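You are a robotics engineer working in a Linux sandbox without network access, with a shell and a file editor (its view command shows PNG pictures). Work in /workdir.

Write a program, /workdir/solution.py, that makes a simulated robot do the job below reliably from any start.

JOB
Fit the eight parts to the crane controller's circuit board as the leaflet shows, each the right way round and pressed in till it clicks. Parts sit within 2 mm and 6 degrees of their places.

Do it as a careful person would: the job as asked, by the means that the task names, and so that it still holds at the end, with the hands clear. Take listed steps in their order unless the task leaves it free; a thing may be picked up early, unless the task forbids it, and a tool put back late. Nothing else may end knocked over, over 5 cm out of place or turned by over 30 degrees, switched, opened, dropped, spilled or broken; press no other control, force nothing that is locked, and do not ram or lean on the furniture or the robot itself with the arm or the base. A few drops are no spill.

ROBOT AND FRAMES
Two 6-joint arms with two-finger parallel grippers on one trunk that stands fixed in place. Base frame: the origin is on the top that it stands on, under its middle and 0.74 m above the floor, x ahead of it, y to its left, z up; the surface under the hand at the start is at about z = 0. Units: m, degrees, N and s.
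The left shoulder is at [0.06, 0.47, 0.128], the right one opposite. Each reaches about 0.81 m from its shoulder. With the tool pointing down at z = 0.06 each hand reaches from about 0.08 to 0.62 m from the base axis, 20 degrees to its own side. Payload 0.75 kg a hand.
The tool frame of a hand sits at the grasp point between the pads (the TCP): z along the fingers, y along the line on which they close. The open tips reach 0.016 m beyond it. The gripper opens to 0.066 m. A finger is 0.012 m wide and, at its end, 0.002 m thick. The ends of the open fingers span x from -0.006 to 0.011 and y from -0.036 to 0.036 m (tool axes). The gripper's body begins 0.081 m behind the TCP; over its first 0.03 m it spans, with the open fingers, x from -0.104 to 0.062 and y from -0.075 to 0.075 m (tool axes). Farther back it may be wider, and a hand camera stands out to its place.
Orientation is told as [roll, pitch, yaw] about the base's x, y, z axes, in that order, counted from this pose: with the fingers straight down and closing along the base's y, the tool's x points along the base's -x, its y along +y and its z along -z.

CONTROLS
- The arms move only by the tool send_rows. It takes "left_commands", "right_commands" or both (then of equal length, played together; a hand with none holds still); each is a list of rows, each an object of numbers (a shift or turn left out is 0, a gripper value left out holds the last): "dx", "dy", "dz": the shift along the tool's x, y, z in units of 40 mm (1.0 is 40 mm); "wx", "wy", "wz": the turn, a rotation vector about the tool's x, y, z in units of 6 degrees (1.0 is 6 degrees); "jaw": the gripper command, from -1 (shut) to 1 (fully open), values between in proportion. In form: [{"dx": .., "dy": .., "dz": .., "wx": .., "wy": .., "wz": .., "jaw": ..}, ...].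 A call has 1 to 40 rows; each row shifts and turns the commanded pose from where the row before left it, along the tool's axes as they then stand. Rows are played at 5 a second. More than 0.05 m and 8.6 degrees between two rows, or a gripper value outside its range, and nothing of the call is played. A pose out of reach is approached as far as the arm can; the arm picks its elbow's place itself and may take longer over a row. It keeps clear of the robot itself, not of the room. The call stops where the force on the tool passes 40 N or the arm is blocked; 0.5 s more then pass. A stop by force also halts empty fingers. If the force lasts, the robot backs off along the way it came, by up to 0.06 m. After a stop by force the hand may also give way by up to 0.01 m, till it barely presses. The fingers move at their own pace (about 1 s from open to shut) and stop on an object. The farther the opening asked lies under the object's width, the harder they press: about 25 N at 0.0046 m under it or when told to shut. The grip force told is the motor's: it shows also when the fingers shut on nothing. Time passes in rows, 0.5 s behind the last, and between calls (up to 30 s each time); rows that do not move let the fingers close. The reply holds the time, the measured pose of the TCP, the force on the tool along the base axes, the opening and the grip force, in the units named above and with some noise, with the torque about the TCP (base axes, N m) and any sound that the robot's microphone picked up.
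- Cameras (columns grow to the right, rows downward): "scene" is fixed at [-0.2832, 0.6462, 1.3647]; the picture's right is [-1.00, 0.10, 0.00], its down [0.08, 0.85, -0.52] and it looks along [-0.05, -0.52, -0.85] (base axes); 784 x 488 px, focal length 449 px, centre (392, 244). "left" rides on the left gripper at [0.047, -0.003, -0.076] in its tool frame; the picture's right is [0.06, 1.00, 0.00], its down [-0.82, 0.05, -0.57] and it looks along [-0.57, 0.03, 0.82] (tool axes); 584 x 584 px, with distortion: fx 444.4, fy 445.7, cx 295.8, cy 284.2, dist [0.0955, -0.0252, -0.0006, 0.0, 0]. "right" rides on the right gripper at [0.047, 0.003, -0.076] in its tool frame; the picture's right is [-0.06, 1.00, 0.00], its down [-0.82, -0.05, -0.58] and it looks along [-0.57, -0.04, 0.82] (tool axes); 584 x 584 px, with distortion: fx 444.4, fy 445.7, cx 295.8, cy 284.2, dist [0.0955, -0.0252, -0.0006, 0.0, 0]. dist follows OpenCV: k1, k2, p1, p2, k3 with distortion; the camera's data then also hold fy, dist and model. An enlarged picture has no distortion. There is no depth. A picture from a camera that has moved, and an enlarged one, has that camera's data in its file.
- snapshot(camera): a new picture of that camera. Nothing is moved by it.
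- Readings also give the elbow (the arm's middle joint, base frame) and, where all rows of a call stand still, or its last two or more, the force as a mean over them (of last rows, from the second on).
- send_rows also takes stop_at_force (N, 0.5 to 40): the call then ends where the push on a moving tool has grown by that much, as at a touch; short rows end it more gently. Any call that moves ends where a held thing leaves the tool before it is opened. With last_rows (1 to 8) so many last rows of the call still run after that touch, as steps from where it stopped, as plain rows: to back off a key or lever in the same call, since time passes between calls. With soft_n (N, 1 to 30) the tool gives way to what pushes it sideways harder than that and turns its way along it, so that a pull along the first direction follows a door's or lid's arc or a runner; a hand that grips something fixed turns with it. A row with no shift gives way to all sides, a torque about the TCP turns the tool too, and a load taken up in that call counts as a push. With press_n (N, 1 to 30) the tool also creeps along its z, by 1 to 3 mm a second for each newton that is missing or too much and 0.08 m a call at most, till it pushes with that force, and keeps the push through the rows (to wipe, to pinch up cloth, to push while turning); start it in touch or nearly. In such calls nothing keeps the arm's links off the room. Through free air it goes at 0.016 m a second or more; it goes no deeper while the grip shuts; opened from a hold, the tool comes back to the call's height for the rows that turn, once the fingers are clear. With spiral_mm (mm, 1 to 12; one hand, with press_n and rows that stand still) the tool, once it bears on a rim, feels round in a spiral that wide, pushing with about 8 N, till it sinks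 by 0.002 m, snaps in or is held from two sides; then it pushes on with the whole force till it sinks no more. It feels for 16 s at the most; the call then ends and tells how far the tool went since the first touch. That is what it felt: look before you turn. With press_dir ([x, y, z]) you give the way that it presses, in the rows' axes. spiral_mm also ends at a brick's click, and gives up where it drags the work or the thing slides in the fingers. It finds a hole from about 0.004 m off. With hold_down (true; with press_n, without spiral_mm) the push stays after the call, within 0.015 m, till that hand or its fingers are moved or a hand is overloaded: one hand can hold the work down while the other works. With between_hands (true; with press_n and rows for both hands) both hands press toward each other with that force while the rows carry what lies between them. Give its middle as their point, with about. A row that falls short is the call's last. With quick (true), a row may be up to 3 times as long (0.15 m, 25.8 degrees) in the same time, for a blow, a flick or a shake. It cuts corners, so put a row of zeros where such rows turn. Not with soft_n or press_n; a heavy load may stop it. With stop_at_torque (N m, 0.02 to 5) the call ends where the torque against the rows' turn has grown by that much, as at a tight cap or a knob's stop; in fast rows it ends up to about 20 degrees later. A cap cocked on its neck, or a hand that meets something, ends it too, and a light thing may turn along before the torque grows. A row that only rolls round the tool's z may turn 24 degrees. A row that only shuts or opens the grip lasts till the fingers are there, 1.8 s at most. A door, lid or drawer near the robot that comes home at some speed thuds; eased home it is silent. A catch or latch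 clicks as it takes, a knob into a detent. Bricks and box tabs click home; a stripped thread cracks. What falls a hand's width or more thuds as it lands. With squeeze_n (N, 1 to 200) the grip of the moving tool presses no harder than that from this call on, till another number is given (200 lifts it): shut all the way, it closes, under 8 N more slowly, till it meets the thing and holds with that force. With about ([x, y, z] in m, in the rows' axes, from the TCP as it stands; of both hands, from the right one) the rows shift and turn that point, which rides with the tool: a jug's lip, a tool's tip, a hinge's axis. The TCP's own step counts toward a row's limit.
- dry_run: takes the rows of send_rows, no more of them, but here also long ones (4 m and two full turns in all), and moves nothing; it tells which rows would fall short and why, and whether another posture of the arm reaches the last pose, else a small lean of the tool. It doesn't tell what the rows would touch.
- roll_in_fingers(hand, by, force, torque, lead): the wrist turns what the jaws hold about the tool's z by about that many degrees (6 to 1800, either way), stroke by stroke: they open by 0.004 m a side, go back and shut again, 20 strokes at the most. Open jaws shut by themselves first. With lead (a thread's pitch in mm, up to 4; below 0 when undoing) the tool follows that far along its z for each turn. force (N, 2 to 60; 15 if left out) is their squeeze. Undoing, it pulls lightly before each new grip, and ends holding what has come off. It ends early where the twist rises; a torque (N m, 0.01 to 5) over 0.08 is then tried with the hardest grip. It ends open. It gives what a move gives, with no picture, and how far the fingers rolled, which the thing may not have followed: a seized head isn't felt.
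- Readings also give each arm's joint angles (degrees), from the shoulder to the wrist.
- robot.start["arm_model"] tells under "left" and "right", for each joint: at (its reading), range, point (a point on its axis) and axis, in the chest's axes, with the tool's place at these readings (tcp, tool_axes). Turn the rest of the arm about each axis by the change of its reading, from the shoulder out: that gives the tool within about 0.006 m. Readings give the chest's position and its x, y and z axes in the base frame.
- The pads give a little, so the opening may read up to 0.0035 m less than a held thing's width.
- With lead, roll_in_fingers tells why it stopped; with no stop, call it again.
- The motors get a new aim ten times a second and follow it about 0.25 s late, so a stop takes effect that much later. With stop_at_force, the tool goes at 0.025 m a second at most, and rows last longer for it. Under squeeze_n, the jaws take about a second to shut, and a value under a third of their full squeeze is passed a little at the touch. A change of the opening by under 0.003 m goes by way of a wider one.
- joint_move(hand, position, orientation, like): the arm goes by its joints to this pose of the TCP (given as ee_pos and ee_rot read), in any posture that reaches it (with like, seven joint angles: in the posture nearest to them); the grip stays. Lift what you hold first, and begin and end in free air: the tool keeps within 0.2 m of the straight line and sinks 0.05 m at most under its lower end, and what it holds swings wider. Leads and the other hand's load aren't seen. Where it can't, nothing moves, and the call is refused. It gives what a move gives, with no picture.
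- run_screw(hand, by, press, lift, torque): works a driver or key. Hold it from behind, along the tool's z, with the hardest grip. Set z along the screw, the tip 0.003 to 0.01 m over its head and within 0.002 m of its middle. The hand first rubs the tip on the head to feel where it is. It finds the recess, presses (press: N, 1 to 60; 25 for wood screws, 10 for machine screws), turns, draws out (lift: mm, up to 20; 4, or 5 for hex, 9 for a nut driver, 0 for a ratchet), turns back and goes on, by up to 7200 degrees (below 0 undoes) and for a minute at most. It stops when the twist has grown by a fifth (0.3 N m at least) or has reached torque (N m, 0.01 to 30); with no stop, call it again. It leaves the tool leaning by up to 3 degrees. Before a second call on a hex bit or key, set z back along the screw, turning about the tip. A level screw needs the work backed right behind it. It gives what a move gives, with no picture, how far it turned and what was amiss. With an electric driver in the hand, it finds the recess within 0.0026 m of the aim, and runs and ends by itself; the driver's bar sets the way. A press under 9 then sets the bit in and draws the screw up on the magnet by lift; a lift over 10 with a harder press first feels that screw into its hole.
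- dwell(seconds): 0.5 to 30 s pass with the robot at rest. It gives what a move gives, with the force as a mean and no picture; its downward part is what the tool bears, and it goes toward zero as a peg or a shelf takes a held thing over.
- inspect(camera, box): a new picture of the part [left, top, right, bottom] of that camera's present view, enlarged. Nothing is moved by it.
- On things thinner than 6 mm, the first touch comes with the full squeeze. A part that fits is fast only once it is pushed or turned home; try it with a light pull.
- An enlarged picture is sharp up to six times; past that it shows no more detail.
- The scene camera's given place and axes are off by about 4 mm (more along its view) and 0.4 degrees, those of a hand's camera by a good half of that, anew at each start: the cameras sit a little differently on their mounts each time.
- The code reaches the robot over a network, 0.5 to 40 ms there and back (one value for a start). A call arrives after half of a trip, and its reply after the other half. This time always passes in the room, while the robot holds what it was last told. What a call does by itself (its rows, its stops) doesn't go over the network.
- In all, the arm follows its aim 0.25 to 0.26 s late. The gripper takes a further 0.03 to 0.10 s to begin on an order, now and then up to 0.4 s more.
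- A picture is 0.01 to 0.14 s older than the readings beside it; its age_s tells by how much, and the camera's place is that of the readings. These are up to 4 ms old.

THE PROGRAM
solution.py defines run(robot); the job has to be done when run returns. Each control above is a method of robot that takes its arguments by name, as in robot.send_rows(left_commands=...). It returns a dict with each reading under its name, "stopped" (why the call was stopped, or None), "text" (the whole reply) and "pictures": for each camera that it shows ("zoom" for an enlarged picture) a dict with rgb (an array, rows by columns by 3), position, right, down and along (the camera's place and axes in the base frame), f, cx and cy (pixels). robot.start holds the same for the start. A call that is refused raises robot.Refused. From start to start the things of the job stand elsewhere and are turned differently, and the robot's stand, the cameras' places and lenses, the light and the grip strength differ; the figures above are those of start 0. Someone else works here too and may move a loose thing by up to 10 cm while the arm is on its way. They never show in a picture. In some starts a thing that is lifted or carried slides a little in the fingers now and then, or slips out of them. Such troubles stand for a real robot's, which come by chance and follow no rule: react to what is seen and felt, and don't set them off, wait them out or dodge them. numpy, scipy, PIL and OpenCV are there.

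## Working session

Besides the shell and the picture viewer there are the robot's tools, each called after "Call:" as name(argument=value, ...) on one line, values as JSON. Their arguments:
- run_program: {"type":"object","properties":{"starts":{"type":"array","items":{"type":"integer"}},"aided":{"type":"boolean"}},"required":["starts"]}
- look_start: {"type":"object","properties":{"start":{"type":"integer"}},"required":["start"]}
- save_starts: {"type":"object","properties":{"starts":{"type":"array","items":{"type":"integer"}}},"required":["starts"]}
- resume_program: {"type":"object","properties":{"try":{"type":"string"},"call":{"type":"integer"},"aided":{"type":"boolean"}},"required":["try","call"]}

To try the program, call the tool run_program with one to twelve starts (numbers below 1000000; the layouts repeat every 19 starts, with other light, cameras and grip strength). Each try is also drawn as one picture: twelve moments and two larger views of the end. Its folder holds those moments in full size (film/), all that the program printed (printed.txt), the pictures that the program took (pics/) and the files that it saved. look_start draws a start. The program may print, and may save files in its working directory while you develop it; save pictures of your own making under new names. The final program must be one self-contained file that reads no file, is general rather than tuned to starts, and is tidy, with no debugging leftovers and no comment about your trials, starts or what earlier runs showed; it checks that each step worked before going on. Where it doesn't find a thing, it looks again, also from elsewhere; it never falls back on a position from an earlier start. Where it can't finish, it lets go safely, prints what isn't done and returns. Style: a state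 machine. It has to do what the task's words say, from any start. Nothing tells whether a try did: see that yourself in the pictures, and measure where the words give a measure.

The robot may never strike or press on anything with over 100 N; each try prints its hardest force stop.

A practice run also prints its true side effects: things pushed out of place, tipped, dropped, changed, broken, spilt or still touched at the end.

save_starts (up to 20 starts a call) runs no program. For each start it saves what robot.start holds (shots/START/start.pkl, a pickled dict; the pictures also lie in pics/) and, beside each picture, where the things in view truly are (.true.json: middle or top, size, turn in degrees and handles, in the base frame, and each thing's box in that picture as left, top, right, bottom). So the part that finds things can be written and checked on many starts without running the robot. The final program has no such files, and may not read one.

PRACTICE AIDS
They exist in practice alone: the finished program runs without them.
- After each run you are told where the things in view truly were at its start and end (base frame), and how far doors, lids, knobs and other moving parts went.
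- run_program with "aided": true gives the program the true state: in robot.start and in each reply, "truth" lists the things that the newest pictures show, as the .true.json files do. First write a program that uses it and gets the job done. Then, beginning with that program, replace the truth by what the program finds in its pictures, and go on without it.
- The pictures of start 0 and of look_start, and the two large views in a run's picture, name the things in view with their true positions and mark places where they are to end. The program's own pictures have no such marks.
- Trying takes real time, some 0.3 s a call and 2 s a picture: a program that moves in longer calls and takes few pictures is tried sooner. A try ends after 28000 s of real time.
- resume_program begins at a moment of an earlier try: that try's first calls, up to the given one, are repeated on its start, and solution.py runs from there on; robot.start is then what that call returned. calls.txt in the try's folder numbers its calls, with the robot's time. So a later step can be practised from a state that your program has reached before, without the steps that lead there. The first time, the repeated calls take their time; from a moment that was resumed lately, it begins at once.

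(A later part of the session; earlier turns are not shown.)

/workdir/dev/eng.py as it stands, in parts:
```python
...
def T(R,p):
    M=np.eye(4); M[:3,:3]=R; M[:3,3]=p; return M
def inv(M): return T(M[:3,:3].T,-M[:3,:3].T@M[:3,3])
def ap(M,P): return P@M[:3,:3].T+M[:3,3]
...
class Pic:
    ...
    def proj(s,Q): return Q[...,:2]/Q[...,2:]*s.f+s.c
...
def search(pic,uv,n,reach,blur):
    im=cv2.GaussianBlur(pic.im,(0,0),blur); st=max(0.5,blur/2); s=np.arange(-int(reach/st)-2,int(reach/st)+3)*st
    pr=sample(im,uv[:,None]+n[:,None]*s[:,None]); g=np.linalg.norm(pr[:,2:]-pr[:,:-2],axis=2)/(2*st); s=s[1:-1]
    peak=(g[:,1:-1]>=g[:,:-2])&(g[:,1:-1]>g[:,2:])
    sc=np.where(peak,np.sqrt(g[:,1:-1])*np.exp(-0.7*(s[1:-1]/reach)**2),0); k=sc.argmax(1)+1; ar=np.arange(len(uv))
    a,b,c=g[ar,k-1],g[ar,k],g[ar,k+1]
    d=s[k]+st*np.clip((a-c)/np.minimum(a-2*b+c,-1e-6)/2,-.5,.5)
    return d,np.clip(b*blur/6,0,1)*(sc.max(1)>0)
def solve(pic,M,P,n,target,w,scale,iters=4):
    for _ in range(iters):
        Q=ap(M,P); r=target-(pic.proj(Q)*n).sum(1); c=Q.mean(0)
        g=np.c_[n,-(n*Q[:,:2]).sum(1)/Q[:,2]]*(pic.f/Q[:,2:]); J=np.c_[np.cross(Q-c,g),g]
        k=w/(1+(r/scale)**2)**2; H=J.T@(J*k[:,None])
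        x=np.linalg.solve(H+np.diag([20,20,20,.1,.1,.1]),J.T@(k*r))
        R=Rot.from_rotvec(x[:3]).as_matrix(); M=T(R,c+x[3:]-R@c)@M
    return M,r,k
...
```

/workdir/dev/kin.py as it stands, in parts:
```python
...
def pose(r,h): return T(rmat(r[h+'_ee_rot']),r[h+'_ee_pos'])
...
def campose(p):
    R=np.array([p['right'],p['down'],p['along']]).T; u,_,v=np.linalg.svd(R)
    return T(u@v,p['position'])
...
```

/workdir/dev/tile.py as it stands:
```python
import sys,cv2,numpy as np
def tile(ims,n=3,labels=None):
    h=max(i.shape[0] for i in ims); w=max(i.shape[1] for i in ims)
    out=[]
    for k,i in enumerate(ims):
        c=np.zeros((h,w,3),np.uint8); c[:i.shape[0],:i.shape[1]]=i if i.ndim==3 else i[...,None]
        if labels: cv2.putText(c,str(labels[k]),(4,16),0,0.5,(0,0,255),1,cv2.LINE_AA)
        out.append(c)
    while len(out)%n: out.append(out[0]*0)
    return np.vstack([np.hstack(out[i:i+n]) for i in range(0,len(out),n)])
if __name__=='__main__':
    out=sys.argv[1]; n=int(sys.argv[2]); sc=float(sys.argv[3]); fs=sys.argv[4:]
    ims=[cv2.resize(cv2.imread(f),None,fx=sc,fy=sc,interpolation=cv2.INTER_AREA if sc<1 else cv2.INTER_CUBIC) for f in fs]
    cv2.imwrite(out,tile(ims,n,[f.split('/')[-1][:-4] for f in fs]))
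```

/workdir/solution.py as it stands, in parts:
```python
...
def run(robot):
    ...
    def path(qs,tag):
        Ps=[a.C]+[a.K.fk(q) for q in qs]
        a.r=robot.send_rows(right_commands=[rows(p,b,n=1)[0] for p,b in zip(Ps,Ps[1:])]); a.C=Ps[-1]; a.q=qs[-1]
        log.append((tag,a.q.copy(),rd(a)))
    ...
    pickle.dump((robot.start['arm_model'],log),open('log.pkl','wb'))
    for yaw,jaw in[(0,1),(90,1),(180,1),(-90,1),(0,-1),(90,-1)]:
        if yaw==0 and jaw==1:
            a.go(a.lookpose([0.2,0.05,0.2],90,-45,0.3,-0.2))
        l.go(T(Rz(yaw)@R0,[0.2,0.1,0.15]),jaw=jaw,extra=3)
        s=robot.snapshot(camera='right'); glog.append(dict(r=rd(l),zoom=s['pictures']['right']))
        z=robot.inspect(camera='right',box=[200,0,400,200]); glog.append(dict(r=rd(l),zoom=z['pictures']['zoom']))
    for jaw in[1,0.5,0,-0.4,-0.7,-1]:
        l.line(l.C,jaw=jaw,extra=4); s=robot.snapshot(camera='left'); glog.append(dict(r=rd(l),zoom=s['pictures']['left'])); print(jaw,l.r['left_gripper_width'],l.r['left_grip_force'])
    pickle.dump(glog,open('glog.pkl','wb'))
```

View /workdir/start0/pics/000_scene.png

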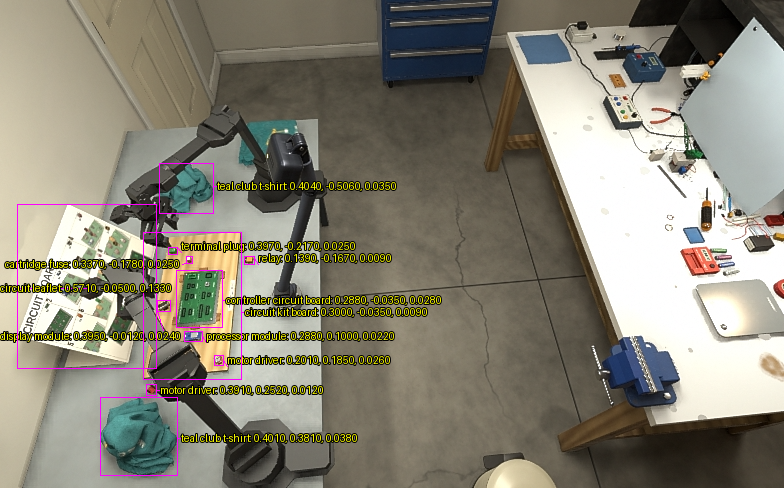

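View /workdir/v/a.png

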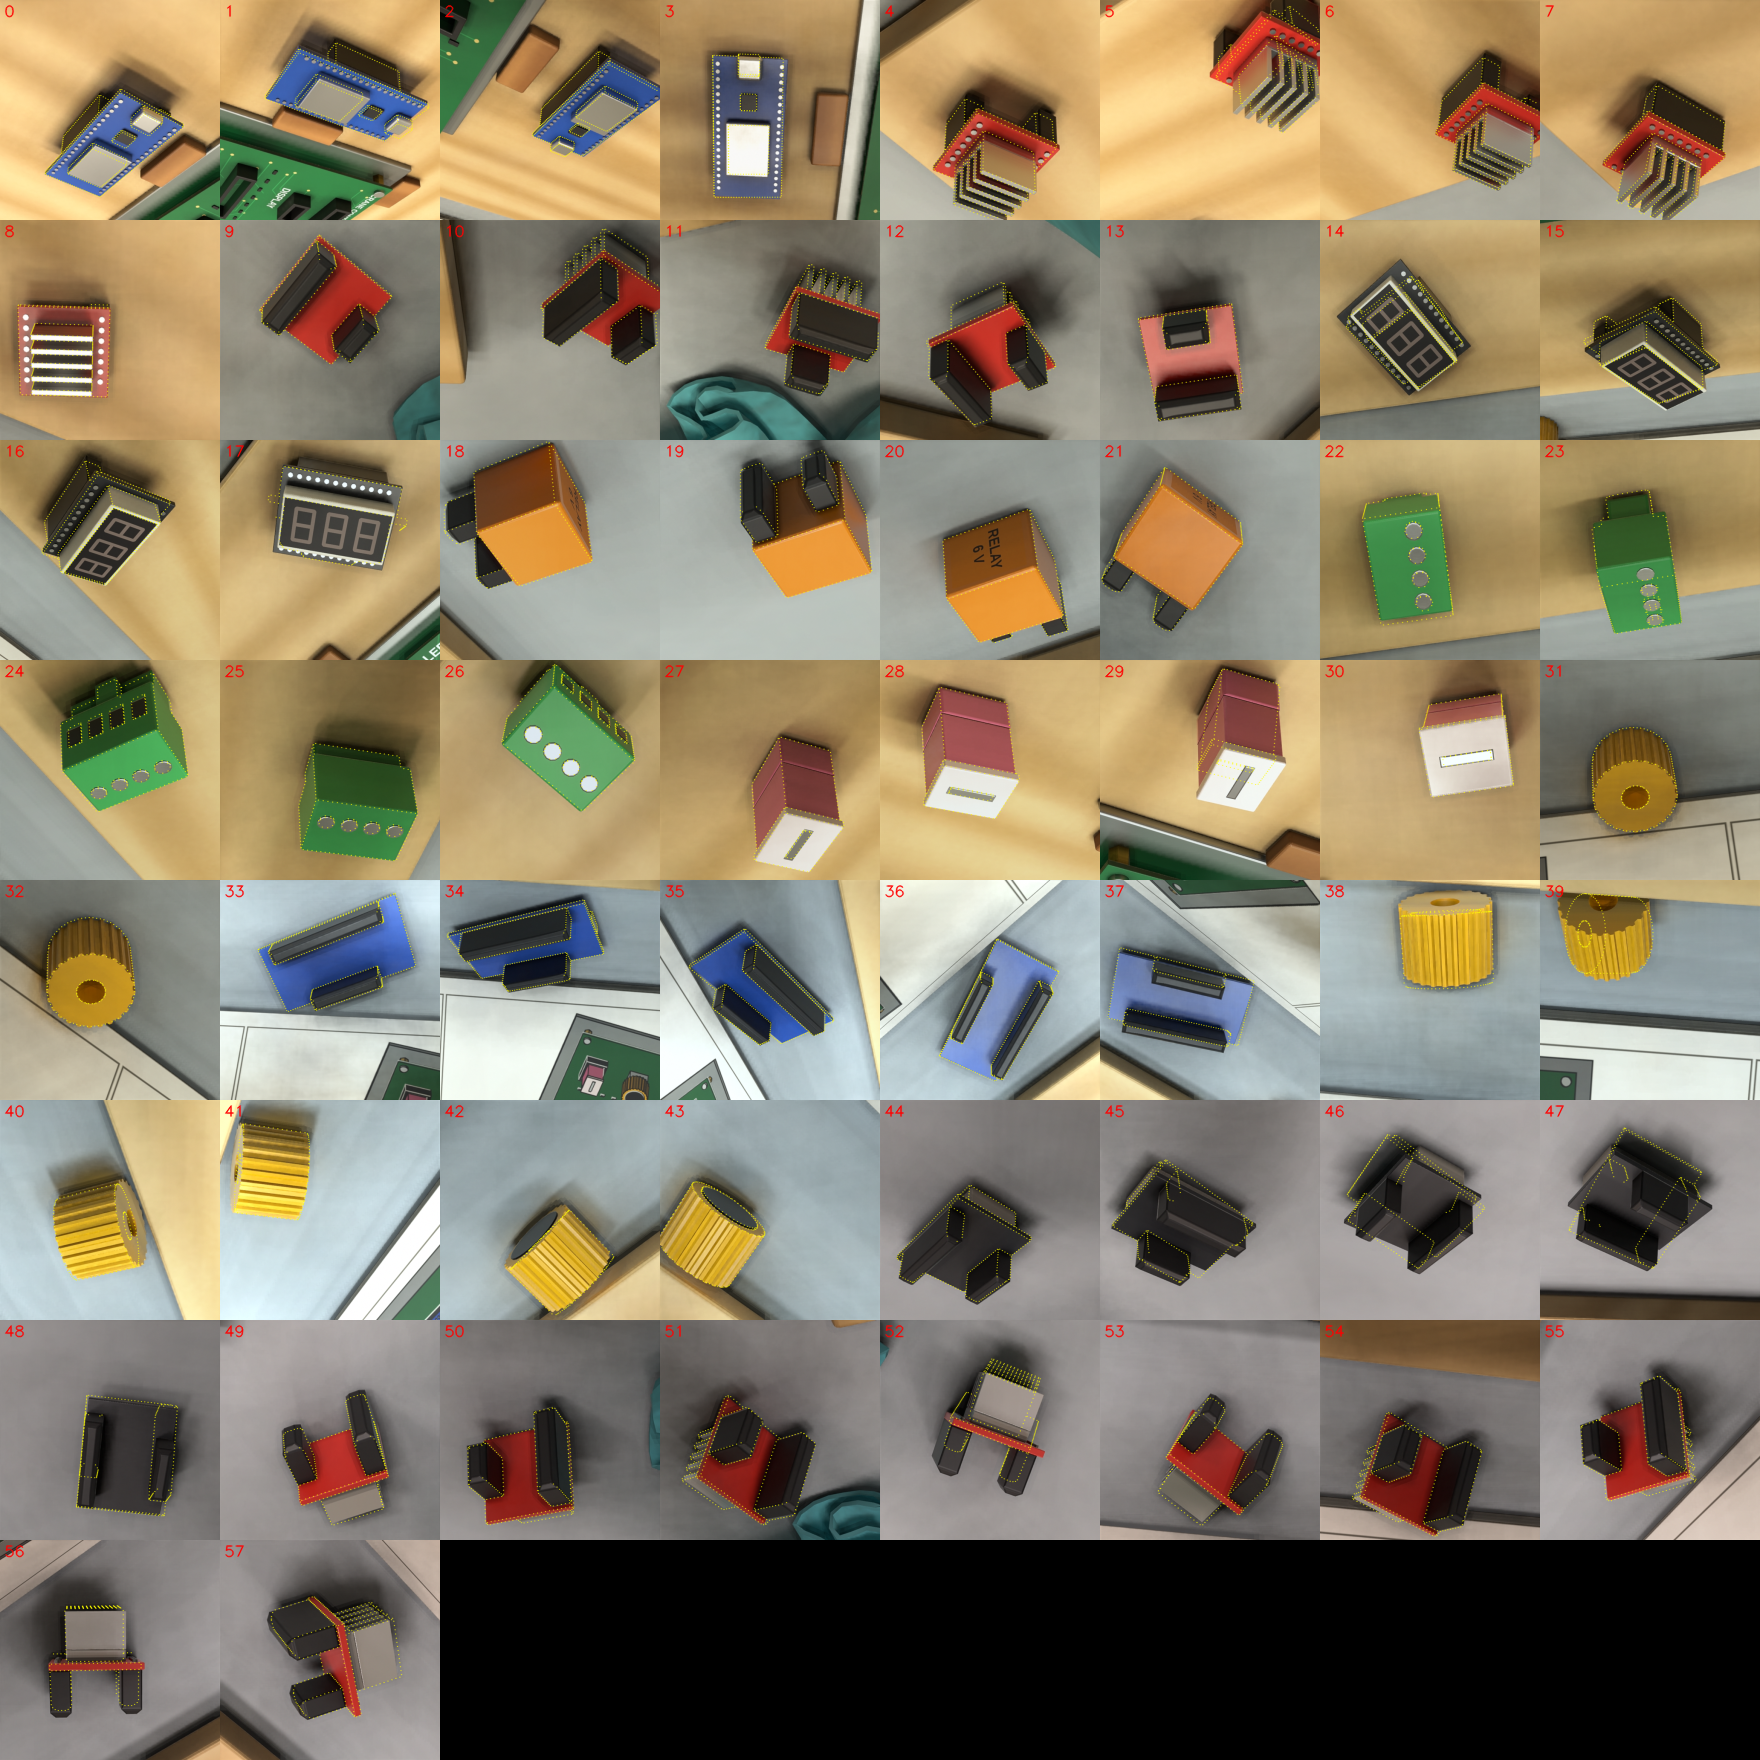

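```bash
cd /workdir && cat > dev/f1.py <<'E'
import sys; sys.path.insert(0,'/workdir/dev')
import pickle
from eng import *
import kin
from tile import tile
np.set_printoptions(precision=2,suppress=True,linewidth=200)
g=pickle.load(open('runs/007_start1/glog.pkl','rb'))
ims=[Pic(g[k]['zoom']).rgb[:,:,::-1] for k in(12,14,17)]
for s in(0,5,9):
    st=pickle.load(open(f'shots/{s}/start.pkl','rb')); ims.append(Pic(st['pictures']['right']).rgb[:,:,::-1])
ims=[(255*(i/255.)**.6).astype(np.uint8) for i in ims]
cv2.imwrite('v/a.png',tile(ims,3))
for s in range(8):
    st=pickle.load(open(f'shots/{s}/start.pkl','rb'))
    for h in('left','right'):
        X=kin.inv(kin.pose(st,h))@kin.campose(st['pictures'][h]); p=st['pictures'][h]; print(s,h,X[:3,3]*1000,X[:3,2]*100,X[:3,0]*100,p['f'],p['cx'],p['cy'],p.get('dist'),st[h+'_gripper_width'])
E
python dev/f1.py
```

```text
0 left [ 47.04  -2.45 -75.2 ] [-57.34   3.55  81.85] [ 5.96 99.82 -0.15] 444.4 295.8 284.2 [ 0.1  -0.03 -0.    0.    0.  ] 0.0658
0 right [ 47.13   2.44 -75.1 ] [-57.44  -3.41  81.79] [-5.96 99.82 -0.02] 444.4 295.8 284.2 [ 0.1  -0.03 -0.    0.    0.  ] 0.066
1 left [ 47.04  -2.73 -75.41] [-57.4    3.42  81.81] [ 5.93 99.82 -0.02] 444.4 295.8 284.2 [ 0.1  -0.03 -0.    0.    0.  ] 0.066
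1 right [ 47.18   2.55 -75.39] [-57.38  -3.5   81.83] [-6.03 99.82  0.04] 444.4 295.8 284.2 [ 0.1  -0.03 -0.    0.    0.  ] 0.0659
2 left [ 46.5   -3.13 -75.2 ] [-57.43   3.33  81.8 ] [ 5.94 99.82  0.11] 444.4 295.8 284.2 [ 0.1  -0.03 -0.    0.    0.  ] 0.066
2 right [ 46.83   3.23 -75.51] [-57.46  -3.43  81.77] [-5.99 99.82 -0.02] 444.4 295.8 284.2 [ 0.1  -0.03 -0.    0.    0.  ] 0.066
3 left [ 47.49  -2.55 -75.3 ] [-57.49   3.24  81.76] [ 5.75 99.83  0.08] 444.4 295.8 284.2 [ 0.1  -0.03 -0.    0.    0.  ] 0.0657
3 right [ 46.74   2.22 -75.29] [-57.43  -3.71  81.78] [-6.26 99.8   0.13] 444.4 295.8 284.2 [ 0.1  -0.03 -0.    0.    0.  ] 0.066
4 left [ 46.73  -2.54 -75.62] [-57.29   3.52  81.89] [ 6.11 99.81 -0.02] 444.4 295.8 284.2 [ 0.1  -0.03 -0.    0.    0.  ] 0.0662
4 right [ 47.68   3.19 -75.3 ] [-57.39  -3.44  81.82] [-5.83 99.83  0.11] 444.4 295.8 284.2 [ 0.1  -0.03 -0.    0.    0.  ] 0.066
5 left [ 47.53  -2.88 -75.31] [-57.4    3.53  81.81] [ 5.86 99.83 -0.2 ] 444.4 295.8 284.2 [ 0.1  -0.03 -0.    0.    0.  ] 0.0659
5 right [ 46.84   2.65 -75.5 ] [-57.46  -3.26  81.78] [-5.99 99.82 -0.24] 444.4 295.8 284.2 [ 0.1  -0.03 -0.    0.    0.  ] 0.0659
6 left [ 46.73  -3.03 -75.02] [-57.21   3.49  81.95] [ 5.92 99.82 -0.11] 444.4 295.8 284.2 [ 0.1  -0.03 -0.    0.    0.  ] 0.066
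6 right [ 46.97   3.44 -75.32] [-57.28  -3.36  81.9 ] [-5.96 99.82 -0.08] 444.4 295.8 284.2 [ 0.1  -0.03 -0.    0.    0.  ] 0.0659
7 left [ 46.55  -3.12 -75.4 ] [-57.32   3.4   81.87] [ 6.01 99.82  0.05] 444.4 295.8 284.2 [ 0.1  -0.03 -0.    0.    0.  ] 0.0658
7 right [ 47.01   3.5  -75.32] [-57.28  -3.51  81.9 ] [-6.   99.82  0.09] 444.4 295.8 284.2 [ 0.1  -0.03 -0.    0.    0.  ] 0.0661
```

```bash
cd /workdir && ls -la v/a.png dev/f1.py
```

```text
-rw-r--r-- 1 agent agent     797 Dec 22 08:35 dev/f1.py
-rw-r--r-- 1 agent agent 2139746 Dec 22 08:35 v/a.png
```

View /workdir/v/a.png

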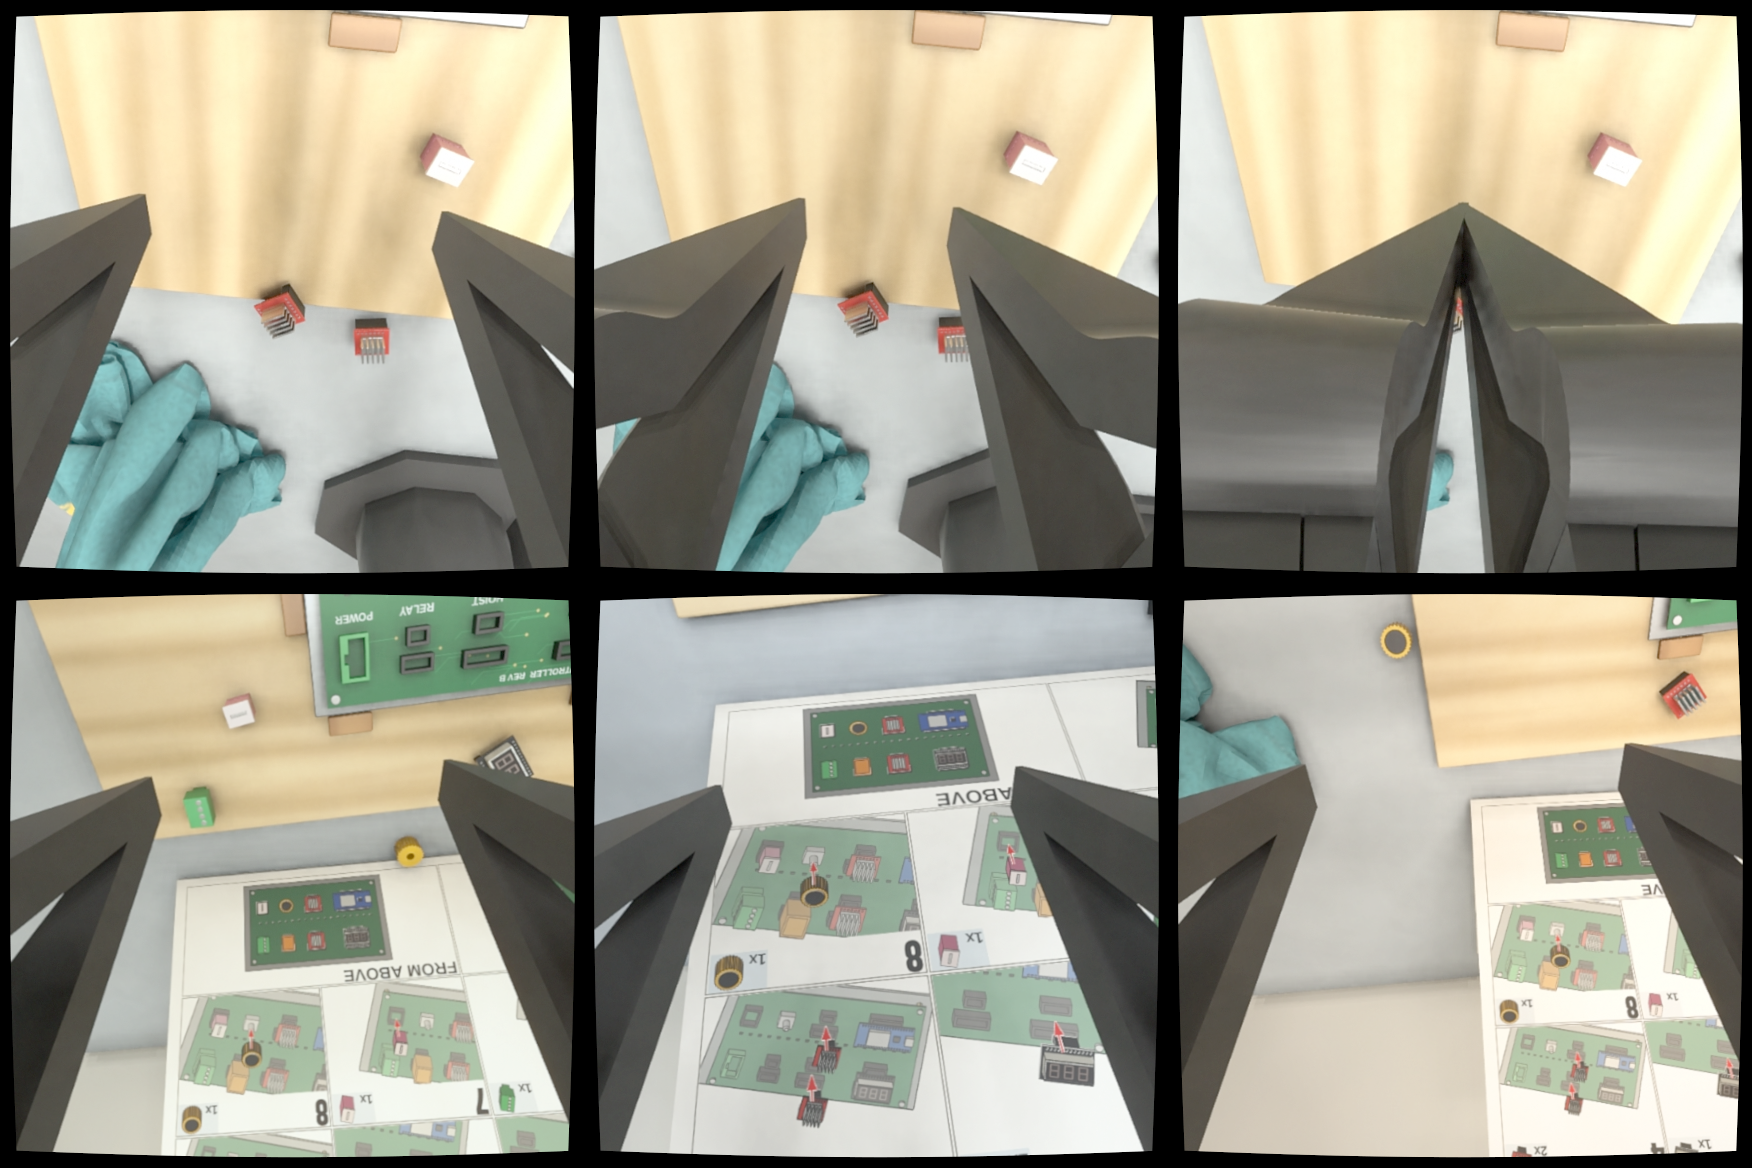

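```bash
cd /workdir && cat > dev/f2.py <<'E'
import sys; sys.path.insert(0,'/workdir/dev')
import pickle
from eng import *
import kin
from tile import tile
from scipy.optimize import least_squares
np.set_printoptions(precision=2,suppress=True,linewidth=200)
V=[]
Xs={'left':[],'right':[]}
for s in range(19):
    st=pickle.load(open(f'shots/{s}/start.pkl','rb'))
    for h in('left','right'):
        Xs[h].append(kin.inv(kin.pose(st,h))@kin.campose(st['pictures'][h])); V.append([h,Pic(st['pictures'][h]),66.,len(V)])
X={}
for h in Xs:
    A=np.mean(Xs[h],0); X[h]=T(Rot.from_matrix(A[:3,:3]).as_matrix(),A[:3,3]*1000); print(h,X[h][:3,3],np.degrees(Rot.from_matrix(X[h][:3,:3]).as_euler('xyz')),X[h][:3,:3].T.round(4).tolist())
g=pickle.load(open('runs/007_start1/glog.pkl','rb'))
for k in(12,13,14,15,16): V.append(['left',Pic(g[k]['zoom']),g[k]['r']['left_gripper_width']*1000,2])
names='x0 x1 y0 t a0 a1 toe t2'.split(); p=np.array([-6,6,0,2,-17,17,1,12.])
def edges(p,w):
    x0,x1,y0,t,a0,a1,toe,t2=p; P=[];D=[]
    for s in(-1,1):
        f=lambda x,y,z:np.array([x,s*(w/2+y),z])
        for a,b,ks in[(f(x1,y0+t,16),f(a1,t2,-14),np.linspace(.05,.6,14)),(f(x0,y0,16),f(x1,y0,16),np.linspace(.15,.85,10)),(f(x0,y0,16),f(a0,toe,-14),np.linspace(.05,1,18)),(f(x1,y0,16),f(x1,y0+t,16),[.4,.5,.6])]:
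            for k in ks: P.append(a+(b-a)*k); D.append(b-a)
    return np.array(P),np.array(D)
def Mof(h,x): return inv(T(X[h][:3,:3]@Rot.from_rotvec(np.radians(x[3:])).as_matrix(),X[h][:3,3]+x[:3]))
xs=np.zeros((38,6))
def meas(v,reach,blur):
    h,pic,w,k=v; P,D=edges(p,w); M=Mof(h,xs[k]); uv=pic.proj(ap(M,P)); t=pic.proj(ap(M,P+D*.01))-uv; n=t[:,::-1]*[1,-1]/np.linalg.norm(t,axis=1)[:,None]
    d,wt=search(pic,uv,n,reach,blur); return n,(uv*n).sum(1)+d,wt
for v in V: v[1].im=np.sqrt(np.minimum(v[1].im,130))*16
for reach,blur in[(25,3),(15,2),(8,1.5),(4,1),(2.5,.8),(2.5,.8)]:
    Ms=[meas(v,reach,blur) for v in V]
    def res(z):
        q=z[:8]; x=z[8:].reshape(-1,6); out=[]
        for v,(n,tg,wt) in zip(V,Ms):
            out.append((tg-(v[1].proj(ap(Mof(v[0],x[v[3]]),edges(q,v[2])[0]))*n).sum(1))*wt)
        return np.concatenate(out+[(x/[2,2,2,.25,.25,.25]).ravel()*.5,[(q[4]+17)*.1,(q[5]-17)*.1]])
    s=least_squares(res,np.r_[p,xs.ravel()],loss='soft_l1',f_scale=reach/5,max_nfev=4); p=s.x[:8]; xs=s.x[8:].reshape(-1,6)
    print(reach,dict(zip(names,p.round(2))),np.median(np.abs(s.fun)).round(2),xs.mean(0),xs.std(0))
ims=[]
for v in V[:7]+V[-5:]:
    im=(255*(v[1].rgb[:,:,::-1]/255.)**.6).astype(np.uint8).copy()
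    for u in v[1].proj(ap(Mof(v[0],xs[v[3]]),edges(p,v[2])[0])): cv2.circle(im,tuple(np.round(u*16).astype(int)),16,(0,0,255),-1,cv2.LINE_AA,4)
    ims.append(im[150:400])
cv2.imwrite('v/a.png',tile(ims,3)); print(xs[:6])
E
time python dev/f2.py
```

```text
left [ 46.98  -2.73 -75.29] [-35.09   0.03  86.59] [[0.0595, 0.9982, -0.0005], [-0.8168, 0.0483, -0.5749], [-0.5738, 0.0346, 0.8182]]
right [ 47.16   2.79 -75.37] [-35.1    0.01  93.45] [[-0.0602, 0.9982, -0.0003], [-0.8167, -0.0494, -0.575], [-0.5739, -0.0344, 0.8182]]
25 {'x0': np.float64(-1.95), 'x1': np.float64(7.48), 'y0': np.float64(-0.01), 't': np.float64(2.02), 'a0': np.float64(-16.2), 'a1': np.float64(14.57), 'toe': np.float64(2.48), 't2': np.float64(11.7)} 1.89 [-0.1   0.06 -0.04 -0.21  0.15 -0.18] [0.69 0.31 0.4  0.87 0.61 0.28]
15 {'x0': np.float64(-1.83), 'x1': np.float64(7.68), 'y0': np.float64(-0.18), 't': np.float64(2.04), 'a0': np.float64(-15.61), 'a1': np.float64(14.67), 'toe': np.float64(3.87), 't2': np.float64(11.72)} 0.98 [-0.13  0.06 -0.04 -0.24  0.14 -0.17] [0.68 0.3  0.41 0.83 0.59 0.28]
8 {'x0': np.float64(-1.8), 'x1': np.float64(7.88), 'y0': np.float64(-0.47), 't': np.float64(2.01), 'a0': np.float64(-14.73), 'a1': np.float64(14.73), 'toe': np.float64(3.57), 't2': np.float64(11.87)} 0.49 [-0.16  0.1  -0.09 -0.3   0.16 -0.11] [0.93 0.36 1.1  0.73 0.62 0.47]
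4 {'x0': np.float64(-2.06), 'x1': np.float64(7.75), 'y0': np.float64(-0.38), 't': np.float64(1.62), 'a0': np.float64(-13.61), 'a1': np.float64(14.54), 'toe': np.float64(3.04), 't2': np.float64(12.21)} 0.27 [-0.17  0.17 -0.22 -0.36  0.14 -0.17] [1.25 0.51 1.8  0.65 0.58 0.47]
2.5 {'x0': np.float64(-2.06), 'x1': np.float64(7.75), 'y0': np.float64(-0.38), 't': np.float64(1.62), 'a0': np.float64(-13.61), 'a1': np.float64(14.54), 'toe': np.float64(3.04), 't2': np.float64(12.21)} 0.27 [-0.17  0.17 -0.22 -0.36  0.14 -0.17] [1.25 0.51 1.8  0.65 0.58 0.47]
2.5 {'x0': np.float64(-2.06), 'x1': np.float64(7.75), 'y0': np.float64(-0.38), 't': np.float64(1.62), 'a0': np.float64(-13.61), 'a1': np.float64(14.54), 'toe': np.float64(3.04), 't2': np.float64(12.21)} 0.27 [-0.17  0.17 -0.22 -0.36  0.14 -0.17] [1.25 0.51 1.8  0.65 0.58 0.47]
[[-0.74  0.26  1.61  0.14  0.33 -0.22]
 [ 0.25 -0.   -1.86 -0.67 -0.17  0.02]
 [ 1.9  -0.03  0.96  0.16  0.22 -0.12]
 [ 0.63  0.65 -2.65 -0.82  0.23 -0.09]
 [ 0.96  0.16 -1.42 -0.2   0.25 -0.03]
 [ 1.95  1.38 -3.51 -0.34  1.47  0.14]]
real	0m38.751s
user	0m40.497s
sys	0m0.711s
```

```bash
cd /workdir && python - <<'E'
import re
s=open('dev/f2.py').read()
old=s[s.index("    s=least_squares(res"):s.index("ims=[]")]
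new='''    from scipy.optimize._numdiff import approx_derivative
    z=np.r_[p,xs.ravel()]
    for it in range(3):
        r=res(z); J=approx_derivative(res,z,method='2-point',abs_step=1e-4); w=1/(1+(r/(reach/4))**2); w[-230:]=1
        z=z-np.linalg.solve(J.T@(J*w[:,None]),J.T@(w*r))
    p=z[:8]; xs=z[8:].reshape(-1,6)
    print(reach,p,np.median(np.abs(r)).round(2),xs.mean(0),xs.std(0))
'''
s=s.replace(old,new).replace("(x/[2,2,2,.25,.25,.25]).ravel()*.5","(x/[2,2,2,.25,.25,.25]).ravel()*reach/4")
open('dev/f2.py','w').write(s)
E
time python dev/f2.py
```

```text
left [ 46.98  -2.73 -75.29] [-35.09   0.03  86.59] [[0.0595, 0.9982, -0.0005], [-0.8168, 0.0483, -0.5749], [-0.5738, 0.0346, 0.8182]]
right [ 47.16   2.79 -75.37] [-35.1    0.01  93.45] [[-0.0602, 0.9982, -0.0003], [-0.8167, -0.0494, -0.575], [-0.5739, -0.0344, 0.8182]]
25 [ -1.3    8.12  -0.11   2.46 -13.64  14.12   3.23  20.63] 0.97 [-0.    0.34 -0.05  0.    0.02 -0.07] [1.74 1.13 1.83 0.04 0.06 0.11]
15 [ -1.41   8.33  -0.24   1.73 -12.74  15.02   2.98  10.79] 0.24 [-0.    0.29 -0.45 -0.01  0.01 -0.05] [1.89 1.41 2.23 0.04 0.06 0.1 ]
8 [ -1.55   8.3   -0.14   1.7  -12.56  14.54   2.92  13.62] 0.15 [-0.    0.27 -0.72 -0.01  0.01 -0.07] [1.95 1.44 2.32 0.05 0.08 0.12]
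4 [ -1.61   8.28  -0.1    1.6  -12.58  14.38   2.95  14.24] 0.15 [-0.    0.28 -0.86 -0.02  0.01 -0.08] [1.97 1.46 2.35 0.09 0.15 0.15]
2.5 [ -1.62   8.27  -0.09   1.58 -12.6   14.39   2.97  14.18] 0.14 [-0.    0.28 -0.89 -0.02  0.01 -0.09] [1.99 1.47 2.35 0.13 0.2  0.16]
2.5 [ -1.62   8.27  -0.09   1.59 -12.58  14.41   2.95  14.13] 0.13 [-0.    0.27 -0.9  -0.02  0.01 -0.09] [1.99 1.47 2.35 0.12 0.2  0.16]
[[ 0.18  0.47  0.78  0.09  0.22 -0.22]
 [ 0.33 -0.21 -3.15 -0.13 -0.08  0.01]
 [ 3.14  0.02  0.41 -0.08  0.17 -0.11]
 [ 0.46  1.26 -4.08 -0.16 -0.11 -0.13]
 [ 1.65  0.65 -2.35 -0.08 -0.   -0.05]
 [ 2.33  4.62 -4.35 -0.07  0.03  0.02]]
real	0m55.043s
user	0m56.517s
sys	0m0.472s
```

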